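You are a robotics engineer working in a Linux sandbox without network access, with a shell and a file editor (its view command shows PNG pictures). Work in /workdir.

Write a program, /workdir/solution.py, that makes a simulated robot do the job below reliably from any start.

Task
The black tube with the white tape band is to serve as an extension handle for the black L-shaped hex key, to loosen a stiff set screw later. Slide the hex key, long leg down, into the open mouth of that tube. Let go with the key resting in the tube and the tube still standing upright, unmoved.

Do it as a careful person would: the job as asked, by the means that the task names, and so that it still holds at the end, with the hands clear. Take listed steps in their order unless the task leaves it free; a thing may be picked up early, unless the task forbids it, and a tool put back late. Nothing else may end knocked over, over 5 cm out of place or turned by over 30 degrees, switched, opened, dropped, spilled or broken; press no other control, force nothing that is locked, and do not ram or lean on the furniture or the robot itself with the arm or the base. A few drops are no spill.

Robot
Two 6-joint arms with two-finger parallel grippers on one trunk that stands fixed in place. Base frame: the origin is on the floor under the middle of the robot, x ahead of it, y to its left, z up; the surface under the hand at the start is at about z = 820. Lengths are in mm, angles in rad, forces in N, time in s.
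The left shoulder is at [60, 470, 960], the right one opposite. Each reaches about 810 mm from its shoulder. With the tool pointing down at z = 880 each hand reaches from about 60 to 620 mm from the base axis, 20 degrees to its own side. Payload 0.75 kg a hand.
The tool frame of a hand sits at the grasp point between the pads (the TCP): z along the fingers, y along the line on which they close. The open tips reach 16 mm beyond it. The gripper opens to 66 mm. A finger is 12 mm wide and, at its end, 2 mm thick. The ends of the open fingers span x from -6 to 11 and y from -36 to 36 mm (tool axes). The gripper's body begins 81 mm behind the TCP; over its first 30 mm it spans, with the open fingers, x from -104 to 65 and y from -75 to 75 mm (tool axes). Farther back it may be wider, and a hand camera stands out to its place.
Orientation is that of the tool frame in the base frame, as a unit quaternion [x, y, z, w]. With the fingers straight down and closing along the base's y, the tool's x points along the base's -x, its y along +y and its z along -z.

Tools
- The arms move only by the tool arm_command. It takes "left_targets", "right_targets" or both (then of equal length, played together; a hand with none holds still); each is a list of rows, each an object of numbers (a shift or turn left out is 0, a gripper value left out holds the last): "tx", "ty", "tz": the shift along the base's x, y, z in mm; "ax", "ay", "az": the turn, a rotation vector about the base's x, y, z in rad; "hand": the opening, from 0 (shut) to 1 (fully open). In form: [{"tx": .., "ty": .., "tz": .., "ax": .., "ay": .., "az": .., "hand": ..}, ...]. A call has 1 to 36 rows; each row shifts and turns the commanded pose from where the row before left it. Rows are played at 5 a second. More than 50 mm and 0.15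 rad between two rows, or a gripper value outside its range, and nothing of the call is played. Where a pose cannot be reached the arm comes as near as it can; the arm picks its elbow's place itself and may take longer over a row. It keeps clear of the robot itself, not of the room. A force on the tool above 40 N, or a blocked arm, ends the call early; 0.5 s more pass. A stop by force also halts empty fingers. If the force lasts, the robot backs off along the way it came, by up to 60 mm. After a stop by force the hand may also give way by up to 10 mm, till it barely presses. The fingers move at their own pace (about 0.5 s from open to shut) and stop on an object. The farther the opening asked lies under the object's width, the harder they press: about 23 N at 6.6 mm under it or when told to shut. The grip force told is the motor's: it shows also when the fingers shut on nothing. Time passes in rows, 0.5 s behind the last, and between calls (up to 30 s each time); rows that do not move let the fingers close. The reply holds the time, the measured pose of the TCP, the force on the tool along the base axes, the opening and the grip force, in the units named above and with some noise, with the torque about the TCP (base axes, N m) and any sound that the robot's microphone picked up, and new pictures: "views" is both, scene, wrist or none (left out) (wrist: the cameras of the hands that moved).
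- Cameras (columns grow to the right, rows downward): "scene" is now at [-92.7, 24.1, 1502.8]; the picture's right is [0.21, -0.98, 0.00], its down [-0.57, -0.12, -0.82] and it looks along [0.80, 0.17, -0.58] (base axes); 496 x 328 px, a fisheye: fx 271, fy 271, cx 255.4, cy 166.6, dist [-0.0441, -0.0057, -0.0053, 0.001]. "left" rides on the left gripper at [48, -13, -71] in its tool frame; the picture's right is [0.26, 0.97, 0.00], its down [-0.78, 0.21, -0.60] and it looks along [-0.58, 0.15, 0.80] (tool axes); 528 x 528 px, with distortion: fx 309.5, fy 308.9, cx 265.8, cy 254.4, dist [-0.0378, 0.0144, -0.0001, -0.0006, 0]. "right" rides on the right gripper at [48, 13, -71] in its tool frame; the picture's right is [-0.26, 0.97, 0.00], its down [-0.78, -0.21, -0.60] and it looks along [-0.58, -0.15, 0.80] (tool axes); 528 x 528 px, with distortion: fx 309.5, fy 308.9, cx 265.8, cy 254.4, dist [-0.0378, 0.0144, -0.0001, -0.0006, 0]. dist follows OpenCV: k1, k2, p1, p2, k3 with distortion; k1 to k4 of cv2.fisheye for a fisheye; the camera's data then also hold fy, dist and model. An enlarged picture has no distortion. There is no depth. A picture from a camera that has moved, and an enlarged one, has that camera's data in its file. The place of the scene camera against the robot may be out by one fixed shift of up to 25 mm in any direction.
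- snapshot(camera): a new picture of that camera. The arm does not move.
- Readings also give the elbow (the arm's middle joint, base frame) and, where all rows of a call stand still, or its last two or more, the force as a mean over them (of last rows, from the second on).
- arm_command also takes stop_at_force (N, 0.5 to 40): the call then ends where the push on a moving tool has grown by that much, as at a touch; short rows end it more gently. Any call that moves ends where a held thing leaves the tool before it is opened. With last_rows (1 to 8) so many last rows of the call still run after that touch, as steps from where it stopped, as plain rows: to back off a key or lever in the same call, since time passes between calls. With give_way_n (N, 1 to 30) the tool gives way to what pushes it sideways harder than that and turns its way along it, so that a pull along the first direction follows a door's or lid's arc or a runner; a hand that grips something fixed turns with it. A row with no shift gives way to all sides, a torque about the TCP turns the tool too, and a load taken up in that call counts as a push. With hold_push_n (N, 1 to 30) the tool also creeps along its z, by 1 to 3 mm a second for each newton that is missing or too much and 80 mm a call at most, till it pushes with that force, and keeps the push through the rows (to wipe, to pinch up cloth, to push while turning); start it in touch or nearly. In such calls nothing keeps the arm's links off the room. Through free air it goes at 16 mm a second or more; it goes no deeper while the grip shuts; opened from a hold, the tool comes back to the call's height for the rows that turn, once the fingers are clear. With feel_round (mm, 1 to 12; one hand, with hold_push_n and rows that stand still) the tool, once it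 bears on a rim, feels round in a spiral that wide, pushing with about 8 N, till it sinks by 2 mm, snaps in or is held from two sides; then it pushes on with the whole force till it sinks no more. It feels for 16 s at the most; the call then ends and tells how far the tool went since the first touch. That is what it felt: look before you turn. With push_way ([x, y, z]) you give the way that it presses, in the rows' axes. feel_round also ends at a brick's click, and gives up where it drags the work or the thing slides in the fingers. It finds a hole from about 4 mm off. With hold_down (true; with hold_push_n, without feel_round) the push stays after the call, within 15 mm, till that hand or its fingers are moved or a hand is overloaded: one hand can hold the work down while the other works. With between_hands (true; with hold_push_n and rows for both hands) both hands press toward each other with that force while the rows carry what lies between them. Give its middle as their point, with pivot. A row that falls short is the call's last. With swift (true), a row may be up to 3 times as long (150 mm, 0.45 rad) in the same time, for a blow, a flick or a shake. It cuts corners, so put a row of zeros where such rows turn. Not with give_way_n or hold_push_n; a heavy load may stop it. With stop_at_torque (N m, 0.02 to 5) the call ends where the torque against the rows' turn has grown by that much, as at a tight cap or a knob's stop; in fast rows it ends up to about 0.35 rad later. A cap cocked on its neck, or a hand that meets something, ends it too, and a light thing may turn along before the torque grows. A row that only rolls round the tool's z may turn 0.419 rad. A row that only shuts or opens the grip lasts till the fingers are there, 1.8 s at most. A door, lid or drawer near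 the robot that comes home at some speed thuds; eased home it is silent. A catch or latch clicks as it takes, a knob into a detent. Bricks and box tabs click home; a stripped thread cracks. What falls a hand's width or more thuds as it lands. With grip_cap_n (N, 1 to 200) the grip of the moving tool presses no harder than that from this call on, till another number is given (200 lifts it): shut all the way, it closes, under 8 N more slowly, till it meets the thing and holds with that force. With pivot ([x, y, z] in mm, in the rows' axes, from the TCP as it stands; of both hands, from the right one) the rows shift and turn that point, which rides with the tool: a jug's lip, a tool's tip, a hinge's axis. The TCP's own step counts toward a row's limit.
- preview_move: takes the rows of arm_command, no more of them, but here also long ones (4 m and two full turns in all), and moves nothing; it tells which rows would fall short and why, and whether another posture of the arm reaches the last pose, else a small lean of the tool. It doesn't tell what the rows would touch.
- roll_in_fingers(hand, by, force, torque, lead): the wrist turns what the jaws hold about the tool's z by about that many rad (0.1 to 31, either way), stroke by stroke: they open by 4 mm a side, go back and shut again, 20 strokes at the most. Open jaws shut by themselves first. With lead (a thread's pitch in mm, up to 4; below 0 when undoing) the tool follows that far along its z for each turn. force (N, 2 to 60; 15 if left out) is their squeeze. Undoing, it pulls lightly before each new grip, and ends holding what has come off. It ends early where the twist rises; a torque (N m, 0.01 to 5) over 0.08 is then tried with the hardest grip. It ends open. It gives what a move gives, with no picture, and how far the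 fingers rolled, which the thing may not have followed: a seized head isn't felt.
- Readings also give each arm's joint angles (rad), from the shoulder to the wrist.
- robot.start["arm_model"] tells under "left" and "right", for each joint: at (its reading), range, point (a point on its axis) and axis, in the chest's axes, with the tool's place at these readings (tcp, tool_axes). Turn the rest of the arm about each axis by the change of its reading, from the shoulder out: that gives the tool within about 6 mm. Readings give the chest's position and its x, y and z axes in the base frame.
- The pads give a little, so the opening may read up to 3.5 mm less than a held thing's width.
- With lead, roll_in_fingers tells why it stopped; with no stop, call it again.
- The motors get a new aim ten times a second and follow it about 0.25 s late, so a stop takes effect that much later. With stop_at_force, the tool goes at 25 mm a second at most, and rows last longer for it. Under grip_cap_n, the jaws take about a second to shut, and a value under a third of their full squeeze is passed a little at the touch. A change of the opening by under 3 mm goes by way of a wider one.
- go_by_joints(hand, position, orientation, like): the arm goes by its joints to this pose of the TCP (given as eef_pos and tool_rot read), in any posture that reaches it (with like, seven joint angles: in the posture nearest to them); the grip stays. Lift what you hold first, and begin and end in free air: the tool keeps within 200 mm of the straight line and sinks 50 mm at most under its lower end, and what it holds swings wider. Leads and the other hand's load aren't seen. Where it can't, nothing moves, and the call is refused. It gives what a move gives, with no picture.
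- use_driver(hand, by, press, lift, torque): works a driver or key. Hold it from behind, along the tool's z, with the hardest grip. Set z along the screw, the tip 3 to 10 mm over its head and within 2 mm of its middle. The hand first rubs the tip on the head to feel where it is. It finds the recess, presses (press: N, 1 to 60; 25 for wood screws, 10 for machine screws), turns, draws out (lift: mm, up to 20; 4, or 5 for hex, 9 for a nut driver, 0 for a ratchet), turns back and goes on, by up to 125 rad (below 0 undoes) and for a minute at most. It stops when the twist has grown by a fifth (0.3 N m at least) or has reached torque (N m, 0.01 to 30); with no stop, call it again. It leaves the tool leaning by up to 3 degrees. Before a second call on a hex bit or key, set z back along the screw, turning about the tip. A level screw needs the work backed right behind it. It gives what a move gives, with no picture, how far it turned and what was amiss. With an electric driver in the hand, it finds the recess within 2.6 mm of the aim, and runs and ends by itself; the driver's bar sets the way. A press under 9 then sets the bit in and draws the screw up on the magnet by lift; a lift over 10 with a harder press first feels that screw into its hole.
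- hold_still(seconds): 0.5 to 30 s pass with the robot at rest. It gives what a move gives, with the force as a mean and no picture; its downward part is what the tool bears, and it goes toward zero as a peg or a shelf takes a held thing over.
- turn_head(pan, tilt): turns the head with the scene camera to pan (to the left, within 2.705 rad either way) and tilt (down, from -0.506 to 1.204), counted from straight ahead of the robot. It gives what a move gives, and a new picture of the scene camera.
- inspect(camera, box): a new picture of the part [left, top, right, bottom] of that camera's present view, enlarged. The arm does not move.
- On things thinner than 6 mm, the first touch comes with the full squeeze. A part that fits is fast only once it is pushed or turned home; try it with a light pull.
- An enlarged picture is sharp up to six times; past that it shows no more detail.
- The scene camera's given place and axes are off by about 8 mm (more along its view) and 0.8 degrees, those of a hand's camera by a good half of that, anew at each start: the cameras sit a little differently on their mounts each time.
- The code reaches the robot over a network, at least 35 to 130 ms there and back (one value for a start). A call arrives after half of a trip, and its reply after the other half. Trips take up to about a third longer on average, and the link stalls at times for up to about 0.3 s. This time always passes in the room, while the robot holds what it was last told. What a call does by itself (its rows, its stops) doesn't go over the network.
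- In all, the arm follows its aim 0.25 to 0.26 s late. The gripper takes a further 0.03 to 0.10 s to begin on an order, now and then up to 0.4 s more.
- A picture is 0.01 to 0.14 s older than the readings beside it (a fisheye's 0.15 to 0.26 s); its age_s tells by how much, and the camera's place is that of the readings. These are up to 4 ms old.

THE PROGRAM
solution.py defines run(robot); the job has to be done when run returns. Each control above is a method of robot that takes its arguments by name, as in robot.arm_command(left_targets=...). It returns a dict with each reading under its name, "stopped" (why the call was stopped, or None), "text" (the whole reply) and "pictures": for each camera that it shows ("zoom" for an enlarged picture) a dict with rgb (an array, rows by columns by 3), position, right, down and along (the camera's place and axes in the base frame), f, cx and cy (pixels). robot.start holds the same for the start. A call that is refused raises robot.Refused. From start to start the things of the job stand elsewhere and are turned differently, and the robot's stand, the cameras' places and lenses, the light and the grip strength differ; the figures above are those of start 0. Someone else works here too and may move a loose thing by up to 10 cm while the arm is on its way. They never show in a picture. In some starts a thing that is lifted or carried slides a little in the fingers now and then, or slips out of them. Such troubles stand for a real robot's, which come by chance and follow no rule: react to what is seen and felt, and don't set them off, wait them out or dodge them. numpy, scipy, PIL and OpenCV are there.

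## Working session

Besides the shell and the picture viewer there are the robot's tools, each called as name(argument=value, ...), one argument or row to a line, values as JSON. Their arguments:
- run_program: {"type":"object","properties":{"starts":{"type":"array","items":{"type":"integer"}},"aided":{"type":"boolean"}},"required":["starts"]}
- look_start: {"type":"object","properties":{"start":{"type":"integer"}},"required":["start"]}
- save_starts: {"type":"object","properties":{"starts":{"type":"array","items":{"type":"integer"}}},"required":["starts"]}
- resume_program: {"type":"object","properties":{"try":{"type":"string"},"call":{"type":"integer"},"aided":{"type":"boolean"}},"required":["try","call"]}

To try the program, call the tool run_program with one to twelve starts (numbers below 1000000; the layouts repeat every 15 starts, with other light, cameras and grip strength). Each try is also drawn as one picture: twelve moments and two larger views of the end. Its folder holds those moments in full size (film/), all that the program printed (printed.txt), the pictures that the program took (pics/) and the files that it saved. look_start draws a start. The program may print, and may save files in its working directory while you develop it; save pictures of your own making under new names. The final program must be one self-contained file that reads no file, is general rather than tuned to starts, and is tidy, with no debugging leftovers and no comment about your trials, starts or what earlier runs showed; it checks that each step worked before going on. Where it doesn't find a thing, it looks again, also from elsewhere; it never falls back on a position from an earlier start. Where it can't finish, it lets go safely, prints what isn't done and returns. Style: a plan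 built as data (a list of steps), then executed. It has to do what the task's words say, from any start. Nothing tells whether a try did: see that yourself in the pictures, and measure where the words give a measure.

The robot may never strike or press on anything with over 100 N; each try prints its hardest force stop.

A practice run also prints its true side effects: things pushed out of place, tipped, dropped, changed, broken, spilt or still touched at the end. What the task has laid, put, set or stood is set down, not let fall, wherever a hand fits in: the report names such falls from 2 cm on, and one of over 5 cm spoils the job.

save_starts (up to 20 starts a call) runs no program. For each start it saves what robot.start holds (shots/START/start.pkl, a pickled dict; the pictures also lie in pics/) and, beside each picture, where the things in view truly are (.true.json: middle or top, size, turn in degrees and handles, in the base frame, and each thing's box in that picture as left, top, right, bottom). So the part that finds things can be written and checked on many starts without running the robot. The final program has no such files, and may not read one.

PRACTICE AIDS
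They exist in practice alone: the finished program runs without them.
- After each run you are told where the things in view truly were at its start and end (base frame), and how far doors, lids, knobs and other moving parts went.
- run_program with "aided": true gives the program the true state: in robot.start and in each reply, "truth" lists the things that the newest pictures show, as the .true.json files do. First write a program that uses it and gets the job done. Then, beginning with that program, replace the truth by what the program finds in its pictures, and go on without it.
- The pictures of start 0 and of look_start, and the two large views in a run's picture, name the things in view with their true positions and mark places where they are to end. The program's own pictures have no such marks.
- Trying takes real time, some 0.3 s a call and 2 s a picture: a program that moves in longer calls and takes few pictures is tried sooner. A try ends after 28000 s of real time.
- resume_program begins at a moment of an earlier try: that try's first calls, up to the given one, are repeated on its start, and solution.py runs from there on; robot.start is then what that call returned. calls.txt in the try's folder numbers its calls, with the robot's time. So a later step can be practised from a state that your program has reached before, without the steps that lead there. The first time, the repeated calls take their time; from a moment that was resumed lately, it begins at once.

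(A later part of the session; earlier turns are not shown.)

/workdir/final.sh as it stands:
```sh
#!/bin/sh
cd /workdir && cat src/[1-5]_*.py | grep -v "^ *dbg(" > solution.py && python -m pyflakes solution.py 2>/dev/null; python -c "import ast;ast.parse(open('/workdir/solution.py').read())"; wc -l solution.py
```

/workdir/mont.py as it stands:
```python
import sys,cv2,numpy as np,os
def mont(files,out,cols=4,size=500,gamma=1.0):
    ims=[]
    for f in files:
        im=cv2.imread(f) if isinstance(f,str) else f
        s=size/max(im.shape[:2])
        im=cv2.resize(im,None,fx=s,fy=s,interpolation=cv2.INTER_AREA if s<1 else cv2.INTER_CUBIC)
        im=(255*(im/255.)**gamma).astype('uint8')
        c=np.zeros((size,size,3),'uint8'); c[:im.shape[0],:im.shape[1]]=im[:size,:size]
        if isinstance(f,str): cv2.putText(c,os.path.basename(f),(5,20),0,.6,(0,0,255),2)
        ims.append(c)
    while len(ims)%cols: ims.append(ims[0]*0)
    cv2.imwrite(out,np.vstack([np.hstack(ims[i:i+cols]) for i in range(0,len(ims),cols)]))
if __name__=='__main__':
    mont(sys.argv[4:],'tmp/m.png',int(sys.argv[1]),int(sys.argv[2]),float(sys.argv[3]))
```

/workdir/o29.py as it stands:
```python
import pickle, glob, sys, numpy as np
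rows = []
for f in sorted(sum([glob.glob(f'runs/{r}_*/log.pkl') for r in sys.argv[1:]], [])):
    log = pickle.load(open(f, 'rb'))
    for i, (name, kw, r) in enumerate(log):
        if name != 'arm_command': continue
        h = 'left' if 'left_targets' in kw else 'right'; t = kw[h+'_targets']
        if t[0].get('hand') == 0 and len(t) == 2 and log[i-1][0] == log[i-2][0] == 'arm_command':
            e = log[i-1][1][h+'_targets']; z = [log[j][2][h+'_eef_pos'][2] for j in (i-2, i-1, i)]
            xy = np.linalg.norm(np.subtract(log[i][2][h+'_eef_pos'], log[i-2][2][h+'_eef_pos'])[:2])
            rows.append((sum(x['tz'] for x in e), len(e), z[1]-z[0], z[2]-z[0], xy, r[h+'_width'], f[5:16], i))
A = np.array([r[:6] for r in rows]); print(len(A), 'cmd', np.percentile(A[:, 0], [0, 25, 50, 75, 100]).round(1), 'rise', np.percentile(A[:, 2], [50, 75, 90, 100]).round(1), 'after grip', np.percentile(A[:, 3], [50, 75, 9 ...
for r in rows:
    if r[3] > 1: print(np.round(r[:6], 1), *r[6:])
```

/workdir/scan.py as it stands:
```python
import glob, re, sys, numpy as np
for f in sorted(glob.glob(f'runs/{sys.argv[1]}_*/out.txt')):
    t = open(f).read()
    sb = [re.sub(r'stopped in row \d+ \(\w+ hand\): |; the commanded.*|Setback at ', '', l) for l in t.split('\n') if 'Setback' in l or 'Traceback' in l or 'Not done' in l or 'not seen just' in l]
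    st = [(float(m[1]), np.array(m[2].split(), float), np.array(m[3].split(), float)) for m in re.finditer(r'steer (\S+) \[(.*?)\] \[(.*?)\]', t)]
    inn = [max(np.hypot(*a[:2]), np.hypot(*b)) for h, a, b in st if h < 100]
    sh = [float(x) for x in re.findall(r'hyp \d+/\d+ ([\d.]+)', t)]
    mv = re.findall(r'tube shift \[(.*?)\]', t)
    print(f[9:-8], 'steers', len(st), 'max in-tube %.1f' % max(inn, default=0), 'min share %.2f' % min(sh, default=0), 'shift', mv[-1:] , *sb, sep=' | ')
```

run_program(
  starts=[90,91,92,93,94,95,96,97,98,99,163,162],
)

```text
start 90: the program ran to its end; ended at 66 s after 49 calls; force stops 0; side effects: none; picture: runs/037_start90/film.png
truly, at the start (base frame, mm): hex key middle [345.0, 95.0, 822.0], turned -23.0 degrees; short tube top [427.0, -85.0, 831.0], turned 129.0 degrees; white-taped tube middle [427.0, -85.0, 896.0], turned 129.0 degrees
truly, at the end (base frame, mm): hex key middle [448.0, -85.0, 931.0], turned -180.0 degrees; short tube top [427.0, -85.0, 831.0], turned 129.0 degrees; red cap middle [361.0, 629.0, 830.0], turned -90.0 degrees; gauge plunger middle [600.0, -500.0, 1096.0], slid to -0.0 (shut 0.0, open 45.0); red cap middle [361.0, 675.0, 830.0], turned -90.0 degrees; red cap middle [408.0, 655.0, 830.0], turned -90.0 degrees; cap tray middle [385.0, 675.0, 829.0], turned -90.0 degrees; red cap middle [361.0, 721.0, 830.0], turned -90.0 degrees; red cap middle [408.0, 701.0, 830.0], turned -90.0 degrees; check scale middle [385.0, -730.0, 829.0], turned -90.0 degrees; red cap middle [611.0, -642.0, 987.0], turned -90.0 degrees; check scale tare button middle [299.0, -785.0, 839.0], slid to -0.0 (shut 0.0, open 2.0); capped black tube middle [611.0, -642.0, 908.0],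 turned -90.0 degrees; red cap middle [611.0, -704.0, 987.0], turned -20.0 degrees; white-taped tube middle [427.0, -85.0, 896.0], turned 129.0 degrees
truly, parts that move: reset button slides from 0 (shut) to 4 (open) mm: -0 at the start, -0 to -0 on the way, -0 at the end; cycle button slides from 0 (shut) to 4 (open) mm: -0 at the start, -0 to -0 on the way, -0 at the end; gauge plunger slides from 0 (shut) to 45 (open) mm: -0 at the start, -0 to -0 on the way, -0 at the end; check scale tare button slides from 0 (shut) to 2 (open) mm: -0 at the start, -0 to -0 on the way, -0 at the end

start 91: the program ran to its end; ended at 71 s after 50 calls; force stops 0; side effects: none; picture: runs/037_start91/film.png
truly, at the start (base frame, mm): hex key middle [396.0, 77.0, 822.0], turned 14.0 degrees; short tube top [285.0, -98.0, 831.0], turned -88.0 degrees; white-taped tube middle [285.0, -98.0, 896.0], turned -88.0 degrees
truly, at the end (base frame, mm): hex key middle [303.0, -108.0, 931.0], turned 151.0 degrees; short tube top [285.0, -98.0, 831.0], turned -88.0 degrees; red cap middle [311.0, 579.0, 830.0], turned -90.0 degrees; red cap middle [358.0, 605.0, 830.0], turned -90.0 degrees; red cap middle [311.0, 625.0, 830.0], turned -90.0 degrees; gauge plunger middle [550.0, -550.0, 1096.0], slid to -0.0 (shut 0.0, open 45.0); cap tray middle [335.0, 625.0, 829.0], turned -90.0 degrees; red cap middle [358.0, 651.0, 830.0], turned -90.0 degrees; red cap middle [311.0, 671.0, 830.0], turned -90.0 degrees; rubber stamp middle [440.0, 722.0, 859.0], turned -90.0 degrees; red cap middle [561.0, -692.0, 987.0], turned -90.0 degrees; white-taped tube middle [285.0, -98.0, 896.0], turned -88.0 degrees; emergency stop button middle [607.0, 590.0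, 905.0], slid to 0.0 (shut 0.0, open 8.0); check scale middle [335.0, -780.0, 829.0], turned -90.0 degrees; capped black tube middle [561.0, -692.0, 908.0], turned -90.0 degrees; red cap middle [561.0, -754.0, 987.0], turned -20.0 degrees
truly, parts that move: emergency stop button slides from 0 (shut) to 8 (open) mm: 0 at the start, 0 to 0 on the way, 0 at the end; gauge plunger slides from 0 (shut) to 45 (open) mm: -0 at the start, -0 to -0 on the way, -0 at the end; reset button slides from 0 (shut) to 4 (open) mm: -0 at the start, -0 to -0 on the way, -0 at the end

start 92: the program ran to its end; ended at 118 s after 91 calls; force stops 0; side effects: none; picture: runs/037_start92/film.png
truly, at the start (base frame, mm): hex key middle [343.0, 117.0, 822.0], turned 126.0 degrees; short tube top [376.0, -3.0, 831.0], turned -70.0 degrees; white-taped tube middle [376.0, -3.0, 896.0], turned -70.0 degrees
truly, at the end (base frame, mm): hex key middle [397.0, -4.0, 931.0], turned 175.0 degrees; short tube top [376.0, -3.0, 831.0], turned -70.0 degrees; red cap middle [361.0, 629.0, 830.0], turned -90.0 degrees; gauge plunger middle [600.0, -500.0, 1096.0], slid to -0.0 (shut 0.0, open 45.0); red cap middle [361.0, 675.0, 830.0], turned -90.0 degrees; red cap middle [408.0, 655.0, 830.0], turned -90.0 degrees; cap tray middle [385.0, 675.0, 829.0], turned -90.0 degrees; red cap middle [361.0, 721.0, 830.0], turned -90.0 degrees; red cap middle [408.0, 701.0, 830.0], turned -90.0 degrees; check scale middle [385.0, -730.0, 829.0], turned -90.0 degrees; red cap middle [611.0, -642.0, 987.0], turned -90.0 degrees; check scale tare button middle [299.0, -785.0, 839.0], slid to -0.0 (shut 0.0, open 2.0); capped black tube middle [611.0, -642.0, 908.0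], turned -90.0 degrees; red cap middle [611.0, -704.0, 987.0], turned -20.0 degrees
truly, parts that move: gauge plunger slides from 0 (shut) to 45 (open) mm: -0 at the start, -0 to -0 on the way, -0 at the end; check scale tare button slides from 0 (shut) to 2 (open) mm: -0 at the start, -0 to -0 on the way, -0 at the end

start 93: the program ran to its end; ended at 71 s after 49 calls; force stops 0; side effects: none; picture: runs/037_start93/film.png
truly, at the start (base frame, mm): hex key middle [370.0, 273.0, 822.0], turned -16.0 degrees; short tube top [409.0, -141.0, 831.0], turned -174.0 degrees; white-taped tube middle [409.0, -141.0, 896.0], turned -174.0 degrees
truly, at the end (base frame, mm): hex key middle [428.0, -140.0, 931.0], turned -178.0 degrees; short tube top [409.0, -141.0, 831.0], turned -174.0 degrees; gauge plunger middle [550.0, -450.0, 1096.0], slid to -0.0 (shut 0.0, open 45.0); red cap middle [311.0, 679.0, 830.0], turned -90.0 degrees; red cap middle [561.0, -592.0, 987.0], turned -90.0 degrees; check scale middle [335.0, -680.0, 829.0], turned -90.0 degrees; red cap middle [358.0, 705.0, 830.0], turned -90.0 degrees; red cap middle [311.0, 725.0, 830.0], turned -90.0 degrees; check scale tare button middle [249.0, -735.0, 839.0], slid to -0.0 (shut 0.0, open 2.0); red cap middle [561.0, -654.0, 987.0], turned -20.0 degrees; cap tray middle [335.0, 725.0, 829.0], turned -90.0 degrees; capped black tube middle [561.0, -592.0, 908.0], turned -90.0 degrees; red cap middle [358.0, 751.0, 830.0], turned -90.0 degrees; white-taped tube middle [409.0, -141.0, 896.0], turned -174.0 degrees; red cap middle [311.0, 771.0, 830.0], turned -90.0 degrees; capped black tube middle [561.0, -654.0, 908.0], turned -20.0 degrees
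truly, parts that move: gauge plunger slides from 0 (shut) to 45 (open) mm: -0 at the start, -0 to -0 on the way, -0 at the end; outfeed guard slides from 0 (shut) to 380 (open) mm: 0 at the start, 0 to 0 on the way, 0 at the end; reset button slides from 0 (shut) to 4 (open) mm: -0 at the start, -0 to -0 on the way, -0 at the end; check scale tare button slides from 0 (shut) to 2 (open) mm: -0 at the start, -0 to -0 on the way, -0 at the end

start 94: the program ran to its end; ended at 121 s after 96 calls; force stops 0; side effects: none; picture: runs/037_start94/film.png
truly, at the start (base frame, mm): hex key middle [381.0, 233.0, 822.0], turned -31.0 degrees; short tube top [539.0, -46.0, 831.0], turned -85.0 degrees; white-taped tube middle [539.0, -46.0, 896.0], turned -85.0 degrees; red cap middle [361.0, 629.0, 830.0], turned -90.0 degrees; red cap middle [408.0, 655.0, 830.0], turned -90.0 degrees
truly, at the end (base frame, mm): hex key middle [556.0, -35.0, 931.0], turned -146.0 degrees; short tube top [539.0, -46.0, 831.0], turned -85.0 degrees; red cap middle [361.0, 629.0, 830.0], turned -90.0 degrees; red cap middle [361.0, 675.0, 830.0], turned -90.0 degrees; gauge plunger middle [600.0, -500.0, 1096.0], slid to -0.0 (shut 0.0, open 45.0); red cap middle [408.0, 655.0, 830.0], turned -90.0 degrees; cap tray middle [385.0, 675.0, 829.0], turned -90.0 degrees; red cap middle [361.0, 721.0, 830.0], turned -90.0 degrees; red cap middle [408.0, 701.0, 830.0], turned -90.0 degrees; check scale middle [385.0, -730.0, 829.0], turned -90.0 degrees; red cap middle [611.0, -642.0, 987.0], turned -90.0 degrees; check scale tare button middle [299.0, -785.0, 839.0], slid to -0.0 (shut 0.0, open 2.0); capped black tube middle [611.0, -642.0, 908.0], turned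 -90.0 degrees
truly, parts that move: gauge plunger slides from 0 (shut) to 45 (open) mm: -0 at the start, -0 to -0 on the way, -0 at the end; reset button slides from 0 (shut) to 4 (open) mm: -0 at the start, -0 to -0 on the way, -0 at the end; check scale tare button slides from 0 (shut) to 2 (open) mm: -0 at the start, -0 to -0 on the way, -0 at the end

start 95: the program ran to its end; ended at 102 s after 76 calls; force stops 0; side effects: none; picture: runs/037_start95/film.png
truly, at the start (base frame, mm): hex key middle [447.0, 214.0, 822.0], turned -161.0 degrees; short tube top [418.0, 129.0, 831.0], turned 77.0 degrees; white-taped tube middle [418.0, 129.0, 896.0], turned 77.0 degrees; red cap middle [361.0, 679.0, 830.0], turned -90.0 degrees; reset button middle [576.0, 682.0, 883.0], slid to -0.0 (shut 0.0, open 4.0); red cap middle [408.0, 705.0, 830.0], turned -90.0 degrees; red cap middle [361.0, 725.0, 830.0], turned -90.0 degrees; cap tray middle [385.0, 725.0, 829.0], turned -90.0 degrees; cycle button middle [576.0, 730.0, 883.0], slid to -0.0 (shut 0.0, open 4.0); red cap middle [408.0, 751.0, 830.0], turned -90.0 degrees; red cap middle [361.0, 771.0, 830.0], turned -90.0 degrees; dose dial middle [655.0, 765.0, 888.0], turned to 0.0 degrees (shut 0.0, open 90.0)
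truly, at the end (base frame, mm): hex key middle [437.0, 135.0, 931.0], turned -168.0 degrees; short tube top [418.0, 129.0, 831.0], turned 77.0 degrees; red cap middle [361.0, 679.0, 830.0], turned -90.0 degrees; gauge plunger middle [600.0, -450.0, 1096.0], slid to -0.0 (shut 0.0, open 45.0); check scale middle [385.0, -680.0, 829.0], turned -90.0 degrees; red cap middle [361.0, 725.0, 830.0], turned -90.0 degrees; red cap middle [408.0, 705.0, 830.0], turned -90.0 degrees; check scale tare button middle [299.0, -735.0, 839.0], slid to -0.0 (shut 0.0, open 2.0); cap tray middle [385.0, 725.0, 829.0], turned -90.0 degrees; red cap middle [611.0, -592.0, 987.0], turned -90.0 degrees; white-taped tube middle [418.0, 129.0, 896.0], turned 77.0 degrees; red cap middle [408.0, 751.0, 830.0], turned -90.0 degrees; red cap middle [361.0, 771.0, 830.0], turned -90.0 degrees; red cap middle [611.0, -654.0, 987.0], turned -20.0 degrees; capped black tube middle [611.0, -592.0, 908.0], turned -90.0 degrees
truly, parts that move: reset button slides from 0 (shut) to 4 (open) mm: -0 at the start, -0 to -0 on the way, -0 at the end; cycle button slides from 0 (shut) to 4 (open) mm: -0 at the start, -0 to -0 on the way, -0 at the end; dose dial turns from 0 (shut) to 90 (open) degrees: 0 at the start, 0 to 0 on the way, 0 at the end; gauge plunger slides from 0 (shut) to 45 (open) mm: -0 at the start, -0 to -0 on the way, -0 at the end; check scale tare button slides from 0 (shut) to 2 (open) mm: -0 at the start, -0 to -0 on the way, -0 at the end

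start 96: the program ran to its end; ended at 77 s after 51 calls; force stops 0; side effects: none; picture: runs/037_start96/film.png
truly, at the start (base frame, mm): hex key middle [294.0, 21.0, 822.0], turned 57.0 degrees; short tube top [465.0, -178.0, 831.0], turned 142.0 degrees; white-taped tube middle [465.0, -178.0, 896.0], turned 142.0 degrees; gauge plunger middle [550.0, -500.0, 1096.0], slid to -0.0 (shut 0.0, open 45.0)
truly, at the end (base frame, mm): hex key middle [483.0, -170.0, 931.0], turned -159.0 degrees; short tube top [465.0, -178.0, 831.0], turned 142.0 degrees; gauge plunger middle [550.0, -500.0, 1096.0], slid to -0.0 (shut 0.0, open 45.0); red cap middle [311.0, 629.0, 830.0], turned -90.0 degrees; red cap middle [358.0, 655.0, 830.0], turned -90.0 degrees; red cap middle [311.0, 675.0, 830.0], turned -90.0 degrees; cap tray middle [335.0, 675.0, 829.0], turned -90.0 degrees; red cap middle [358.0, 701.0, 830.0], turned -90.0 degrees; red cap middle [311.0, 721.0, 830.0], turned -90.0 degrees; red cap middle [561.0, -642.0, 987.0], turned -90.0 degrees; check scale middle [335.0, -730.0, 829.0], turned -90.0 degrees; white-taped tube middle [465.0, -178.0, 896.0], turned 142.0 degrees; capped black tube middle [561.0, -642.0, 908.0], turned -90.0 degrees; red cap middle [561.0, -704.0, 987.0], turned -20.0 degrees; emergency stop button middle [607.0, 640.0, 905.0], slid to 0.0 (shut 0.0, open 8.0); rubber stamp middle [440.0, 772.0, 859.0], turned -90.0 degrees
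truly, parts that move: gauge plunger slides from 0 (shut) to 45 (open) mm: -0 at the start, -0 to -0 on the way, -0 at the end; emergency stop button slides from 0 (shut) to 8 (open) mm: 0 at the start, 0 to 0 on the way, 0 at the end

start 97: the program ran to its end; ended at 115 s after 80 calls; force stops 0; side effects: none; picture: runs/037_start97/film.png
truly, at the start (base frame, mm): hex key middle [370.0, 143.0, 822.0], turned -3.0 degrees; short tube top [479.0, 132.0, 831.0], turned 6.0 degrees; white-taped tube middle [479.0, 132.0, 896.0], turned 6.0 degrees; red cap middle [361.0, 679.0, 830.0], turned -90.0 degrees
truly, at the end (base frame, mm): hex key middle [495.0, 144.0, 931.0], turned -147.0 degrees; short tube top [479.0, 132.0, 831.0], turned 6.0 degrees; gauge plunger middle [600.0, -450.0, 1096.0], slid to -0.0 (shut 0.0, open 45.0); red cap middle [361.0, 679.0, 830.0], turned -90.0 degrees; check scale middle [385.0, -680.0, 829.0], turned -90.0 degrees; check scale tare button middle [299.0, -735.0, 839.0], slid to -0.0 (shut 0.0, open 2.0); red cap middle [361.0, 725.0, 830.0], turned -90.0 degrees; red cap middle [408.0, 705.0, 830.0], turned -90.0 degrees; cap tray middle [385.0, 725.0, 829.0], turned -90.0 degrees; red cap middle [611.0, -592.0, 987.0], turned -90.0 degrees; red cap middle [361.0, 771.0, 830.0], turned -90.0 degrees; red cap middle [408.0, 751.0, 830.0], turned -90.0 degrees; red cap middle [611.0, -654.0, 987.0], turned -20.0 degrees; capped black tube middle [611.0, -592.0, 908.0], turned -90.0 degrees; white-taped tube middle [479.0, 132.0, 896.0], turned 6.0 degrees
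truly, parts that move: gauge plunger slides from 0 (shut) to 45 (open) mm: -0 at the start, -0 to -0 on the way, -0 at the end; check scale tare button slides from 0 (shut) to 2 (open) mm: -0 at the start, -0 to -0 on the way, -0 at the end

start 98: the program ran to its end; ended at 85 s after 63 calls; force stops 0; side effects: none; picture: runs/037_start98/film.png
truly, at the start (base frame, mm): hex key middle [514.0, 182.0, 822.0], turned 173.0 degrees; short tube top [322.0, -21.0, 831.0], turned 92.0 degrees; white-taped tube middle [322.0, -21.0, 896.0], turned 92.0 degrees; red cap middle [311.0, 629.0, 830.0], turned -90.0 degrees
truly, at the end (base frame, mm): hex key middle [340.0, -31.0, 931.0], turned 148.0 degrees; short tube top [322.0, -21.0, 831.0], turned 92.0 degrees; gauge plunger middle [550.0, -500.0, 1096.0], slid to -0.0 (shut 0.0, open 45.0); red cap middle [311.0, 629.0, 830.0], turned -90.0 degrees; red cap middle [358.0, 655.0, 830.0], turned -90.0 degrees; red cap middle [311.0, 675.0, 830.0], turned -90.0 degrees; cap tray middle [335.0, 675.0, 829.0], turned -90.0 degrees; red cap middle [358.0, 701.0, 830.0], turned -90.0 degrees; red cap middle [311.0, 721.0, 830.0], turned -90.0 degrees; red cap middle [561.0, -642.0, 987.0], turned -90.0 degrees; check scale middle [335.0, -730.0, 829.0], turned -90.0 degrees; capped black tube middle [561.0, -642.0, 908.0], turned -90.0 degrees; red cap middle [561.0, -704.0, 987.0], turned -20.0 degrees; emergency stop button middle [607.0, 640.0, 905.0], slid to 0.0 (shut 0.0, open 8.0); rubber stamp middle [440.0, 772.0, 859.0], turned -90.0 degrees; capped black tube middle [561.0, -704.0, 908.0], turned -20.0 degrees
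truly, parts that move: reset button slides from 0 (shut) to 4 (open) mm: -0 at the start, -0 to -0 on the way, -0 at the end; emergency stop button slides from 0 (shut) to 8 (open) mm: 0 at the start, 0 to 0 on the way, 0 at the end; gauge plunger slides from 0 (shut) to 45 (open) mm: -0 at the start, -0 to -0 on the way, -0 at the end

start 99: the program ran to its end; ended at 264 s after 187 calls; force stops 0; side effects: none; picture: runs/037_start99/film.png
truly, at the start (base frame, mm): hex key middle [546.0, 147.0, 822.0], turned -9.0 degrees; short tube top [433.0, 5.0, 831.0], turned 49.0 degrees; white-taped tube middle [433.0, 5.0, 896.0], turned 49.0 degrees; gauge plunger middle [600.0, -450.0, 1096.0], slid to -0.0 (shut 0.0, open 45.0)
truly, at the end (base frame, mm): hex key middle [451.0, 12.0, 931.0], turned -161.0 degrees; short tube top [433.0, 5.0, 831.0], turned 49.0 degrees; gauge plunger middle [600.0, -450.0, 1096.0], slid to -0.0 (shut 0.0, open 45.0); red cap middle [361.0, 679.0, 830.0], turned -90.0 degrees; check scale middle [385.0, -680.0, 829.0], turned -90.0 degrees; check scale tare button middle [299.0, -735.0, 839.0], slid to -0.0 (shut 0.0, open 2.0); red cap middle [361.0, 725.0, 830.0], turned -90.0 degrees; red cap middle [408.0, 705.0, 830.0], turned -90.0 degrees; cap tray middle [385.0, 725.0, 829.0], turned -90.0 degrees; red cap middle [611.0, -592.0, 987.0], turned -90.0 degrees; red cap middle [408.0, 751.0, 830.0], turned -90.0 degrees; red cap middle [361.0, 771.0, 830.0], turned -90.0 degrees; red cap middle [611.0, -654.0, 987.0], turned -20.0 degrees; capped black tube middle [611.0, -592.0, 908.0], turned -90.0 degrees
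truly, parts that move: gauge plunger slides from 0 (shut) to 45 (open) mm: -0 at the start, -0 to -0 on the way, -0 at the end; check scale tare button slides from 0 (shut) to 2 (open) mm: -0 at the start, -0 to -0 on the way, -0 at the end

start 163: the program ran to its end; ended at 138 s after 96 calls; force stops 0; side effects: none; picture: runs/037_start163/film.png
truly, at the start (base frame, mm): hex key middle [478.0, 53.0, 822.0], turned 95.0 degrees; short tube top [397.0, 33.0, 831.0], turned -169.0 degrees; white-taped tube middle [397.0, 33.0, 896.0], turned -169.0 degrees
truly, at the end (base frame, mm): hex key middle [375.0, 28.0, 931.0], turned 13.0 degrees; short tube top [397.0, 33.0, 831.0], turned -169.0 degrees; red cap middle [361.0, 629.0, 830.0], turned -90.0 degrees; red cap middle [361.0, 675.0, 830.0], turned -90.0 degrees; gauge plunger middle [600.0, -500.0, 1096.0], slid to -0.0 (shut 0.0, open 45.0); red cap middle [408.0, 655.0, 830.0], turned -90.0 degrees; cap tray middle [385.0, 675.0, 829.0], turned -90.0 degrees; red cap middle [361.0, 721.0, 830.0], turned -90.0 degrees; red cap middle [408.0, 701.0, 830.0], turned -90.0 degrees; check scale middle [385.0, -730.0, 829.0], turned -90.0 degrees; red cap middle [611.0, -642.0, 987.0], turned -90.0 degrees; capped black tube middle [611.0, -642.0, 908.0], turned -90.0 degrees
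truly, parts that move: gauge plunger slides from 0 (shut) to 45 (open) mm: -0 at the start, -0 to -0 on the way, -0 at the end; reset button slides from 0 (shut) to 4 (open) mm: -0 at the start, -0 to -0 on the way, -0 at the end

start 162: the program ran to its end; ended at 210 s after 152 calls; force stops 0; side effects: none; picture: runs/037_start162/film.png
truly, at the start (base frame, mm): hex key middle [468.0, 58.0, 822.0], turned 62.0 degrees; short tube top [420.0, -191.0, 831.0], turned 67.0 degrees; white-taped tube middle [420.0, -191.0, 896.0], turned 67.0 degrees; gauge plunger middle [550.0, -550.0, 1096.0], slid to -0.0 (shut 0.0, open 45.0)
truly, at the end (base frame, mm): hex key middle [440.0, -186.0, 931.0], turned -172.0 degrees; short tube top [420.0, -191.0, 831.0], turned 67.0 degrees; red cap middle [311.0, 579.0, 830.0], turned -90.0 degrees; gauge plunger middle [550.0, -550.0, 1096.0], slid to -0.0 (shut 0.0, open 45.0); red cap middle [311.0, 625.0, 830.0], turned -90.0 degrees; red cap middle [358.0, 605.0, 830.0], turned -90.0 degrees; cap tray middle [335.0, 625.0, 829.0], turned -90.0 degrees; red cap middle [358.0, 651.0, 830.0], turned -90.0 degrees; red cap middle [311.0, 671.0, 830.0], turned -90.0 degrees; white-taped tube middle [420.0, -191.0, 896.0], turned 67.0 degrees; red cap middle [561.0, -692.0, 987.0], turned -90.0 degrees; rubber stamp middle [440.0, 722.0, 859.0], turned -90.0 degrees; check scale middle [335.0, -780.0, 829.0], turned -90.0 degrees; emergency stop button middle [607.0, 590.0, 905.0], slid to 0.0 (shut 0.0, open 8.0); capped black tube middle [561.0, -692.0, 908.0], turned -90.0 degrees; red cap middle [561.0, -754.0, 987.0], turned -20.0 degrees
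truly, parts that move: gauge plunger slides from 0 (shut) to 45 (open) mm: -0 at the start, -0 to -0 on the way, -0 at the end; reset button slides from 0 (shut) to 4 (open) mm: -0 at the start, -0 to -0 on the way, -0 at the end; emergency stop button slides from 0 (shut) to 8 (open) mm: 0 at the start, 0 to 0 on the way, 0 at the end
```

```bash
cd /workdir && python scan.py 037; python o29.py 037; grep -h "STEP\|Setb\|hover " runs/037_start99/out.txt | cut -c1-110 | grep -v "free the\|find the\|close in" | head -70
```

```text
start162 | steers | 5 | max in-tube 9.4 | min share 0.87 | shift | ['0.  0.1 0. '] | 'close in on the key': the key has been moved. | 'shift the key if it lies awkwardly': the held thing left the tool | 'turn the key upright': the held thing left the tool | 'turn the key upright': the held thing left the tool
start163 | steers | 4 | max in-tube 2.0 | min share 0.68 | shift | ['-0.  0.  0.'] | 'close in on the key': the key has been moved.
start90 | steers | 4 | max in-tube 1.5 | min share 0.79 | shift | ['-0.2  0.   0. ']
start91 | steers | 4 | max in-tube 1.6 | min share 0.69 | shift | ['0.1 0.1 0. ']
start92 | steers | 4 | max in-tube 1.9 | min share 0.77 | shift | ['-0.1  0.   0. '] | 'close in on the key': the key has been moved.
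start93 | steers | 4 | max in-tube 2.9 | min share 0.80 | shift | ['-0.1  0.   0. ']
start94 | steers | 5 | max in-tube 2.3 | min share 0.78 | shift | ['-0.  -0.1 -0. '] | 'close in on the key': the key has been moved.
start95 | steers | 4 | max in-tube 1.9 | min share 0.85 | shift | ['-0.  0.  0.']
start96 | steers | 4 | max in-tube 1.9 | min share 0.89 | shift | ['-0.1 -0.   0. ']
start97 | steers | 4 | max in-tube 2.1 | min share 0.80 | shift | ['-0.1  0.   0. ']
start98 | steers | 4 | max in-tube 2.2 | min share 0.64 | shift | ['-0.1  0.   0. '] | 'close in on the key': the key has been moved.
start99 | steers | 4 | max in-tube 1.8 | min share 0.92 | shift | ['-0.   0.   0.1'] | 'shift the key if it lies awkwardly': the held thing left the tool | 'take the key': the key is not in the fingers. | 'free the hands': the held thing left the tool | 'turn the key upright': the held thing left the tool | 'turn the key upright': the held thing left the tool
25 cmd [-11.2  10.2  11.4  12.9  18.6] rise [0.1 0.2 0.5 0.6] after grip [0.2 0.3 0.7 0.9] xy [0.6 1.9 4.8]
7 t11 STEP hover over the key
11 hover left shift head hand [547. 152.] tube [434.  11.] true None None
22 t33 STEP take the key
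32 t44 STEP shift the key if it lies awkwardly
Setback at 'shift the key if it lies awkwardly': stopped in row 12 (left hand): the held thing left the tool; 
39 t59 STEP hover over the key
43 hover left shift head hand [509. 197.] tube [434.  10.] true None None
54 t79 STEP take the key
Setback at 'take the key': the key is not in the fingers.
66 t98 STEP hover over the key
70 hover left shift head hand [506. 193.] tube [434.  10.] true None None
78 t115 STEP take the key
85 t123 STEP shift the key if it lies awkwardly
93 t137 STEP hover over the key
97 hover left direct head hand [464. 195.] tube [432.  10.] true None None
105 t150 STEP take the key
111 t156 STEP shift the key if it lies awkwardly
111 t156 STEP turn the key upright
Setback at 'turn the key upright': stopped in row 30 (left hand): the held thing left the tool; the commanded 
118 t172 STEP hover over the key
122 hover left direct head hand [413. 224.] tube [433.  10.] true None None
130 t186 STEP take the key
138 t195 STEP shift the key if it lies awkwardly
138 t195 STEP turn the key upright
Setback at 'turn the key upright': stopped in row 18 (left hand): the held thing left the tool; the commanded 
145 t208 STEP hover over the key
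149 hover left direct head hand [406. 220.] tube [433.  10.] true None None
157 t222 STEP take the key
163 t228 STEP shift the key if it lies awkwardly
163 t228 STEP turn the key upright
166 t235 STEP hang the key beside the tube
169 t239 STEP aim at the mouth
172 t244 STEP slide the key in
181 t251 STEP let go
183 t256 STEP see that the key stays
185 t256 STEP move the hands clear
186 t264 STEP check the result
```

```bash
cd /workdir && grep -h "watch\|steer" runs/037_start162/out.txt | tail -13 | cut -c1-130; ls runs/037_start162/sees | tail -16 | tr '\n' ' '; R=runs/037_start162/sees; python mont.py 4 450 1 $(ls $R/*head.jpg | tail -7 | head -4) $(ls $R/*left.jpg $R/*right.jpg | sort | tail -5| head -4)
```

```text
125 t174 watch - hyp 0/2 1.00 (152 147) w4.4 grip [ 3.1 -0.  14.1] roll -0.1 piv 0.1 e-t [0. 0. 0.] tilt 1 None
128 t180 watch T hyp 0/2 0.94 (135 131) w4.4 grip [ 3.2  0.  14.1] roll -0.5 piv -0.3 e-t [0. 0. 0.] tilt 89 None
131 t184 watch T hyp 1/2 0.97 (92 140) w4.4 grip [ 3.2 -0.  14.5] roll -4.1 piv -3.3 e-t [0. 0. 0.] tilt 87 None
134 t189 watch - hyp 0/2 0.89 (129 124) w4.4 grip [ 3.2 -0.  14.5] roll -4.0 piv -3.3 e-t [0. 0. 0.] tilt 90 None
     steer 114.1 [ 2.2  0.5 -1.1] [2.5 0.9]
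137 t192 watch T hyp 1/2 0.92 (70 83) w4.3 grip [ 3.3 -0.  14. ] roll -9.2 piv -3.8 e-t [0. 0. 0.] tilt 84 None
     steer 66 [-0.4  0.5 -3.2] [-2.8  9. ]
140 t193 watch - hyp 0/2 0.87 (93 83) w4.3 grip [ 3.4 -0.  14. ] roll -9.2 piv -3.9 e-t [0. 0. 0.] tilt 90 None
     steer 66 [-0.3 -0.1 -2.8] [-0.   0.7]
143 t196 watch T hyp 0/2 1.00 (61 43) w4.3 grip [ 3.4 -0.1 13.6] roll -9.3 piv -3.9 e-t [0. 0. 0.] tilt 90 None
     steer 24 [0.4 0.3 3. ] [1.2 0.1]
146 t198 watch T hyp 0/2 1.00 (32 11) w4.3 grip [ 3.4 -0.1 13.6] roll -9.2 piv -4.0 e-t [0. 0. 0.] tilt 90 None
     steer 2.5 [0.4 0.8 2.7] [0.9 0.2]
128_head.jpg 128_left.jpg 131_head.jpg 131_left.jpg 134_head.jpg 134_left.jpg 137_head.jpg 137_left.jpg 140_head.jpg 140_left.jpg 143_head.jpg 143_left.jpg 146_head.jpg 146_left.jpg 150_head.jpg 152_head.jpg ls: cannot access 'runs/037_start162/sees/*right.jpg': No such file or directory
```

View /workdir/tmp/m.png

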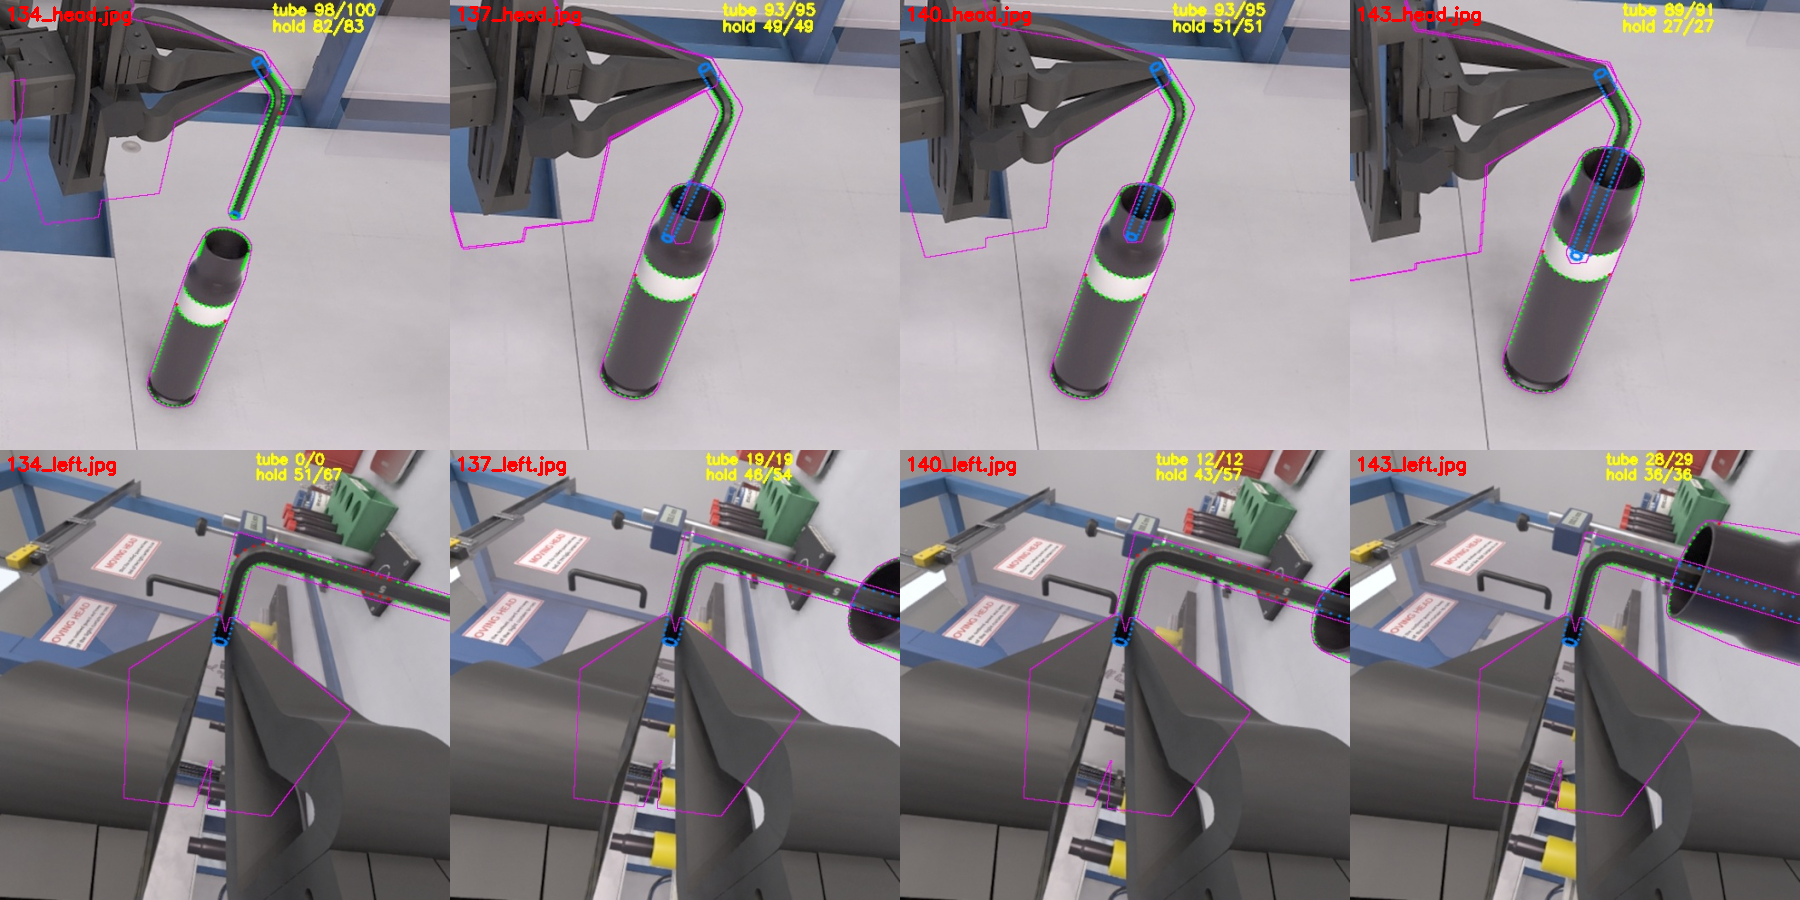

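```bash
cd /workdir && ./final.sh && awk 'length > 120' solution.py | wc -l; grep -n "dbg\|TEST\|open(\|pickle" solution.py; cp solution.py old/solution_final2.py; mkdir -p old/v5 && cp src/*.py old/v5/
```

```text
1400 solution.py
0
```

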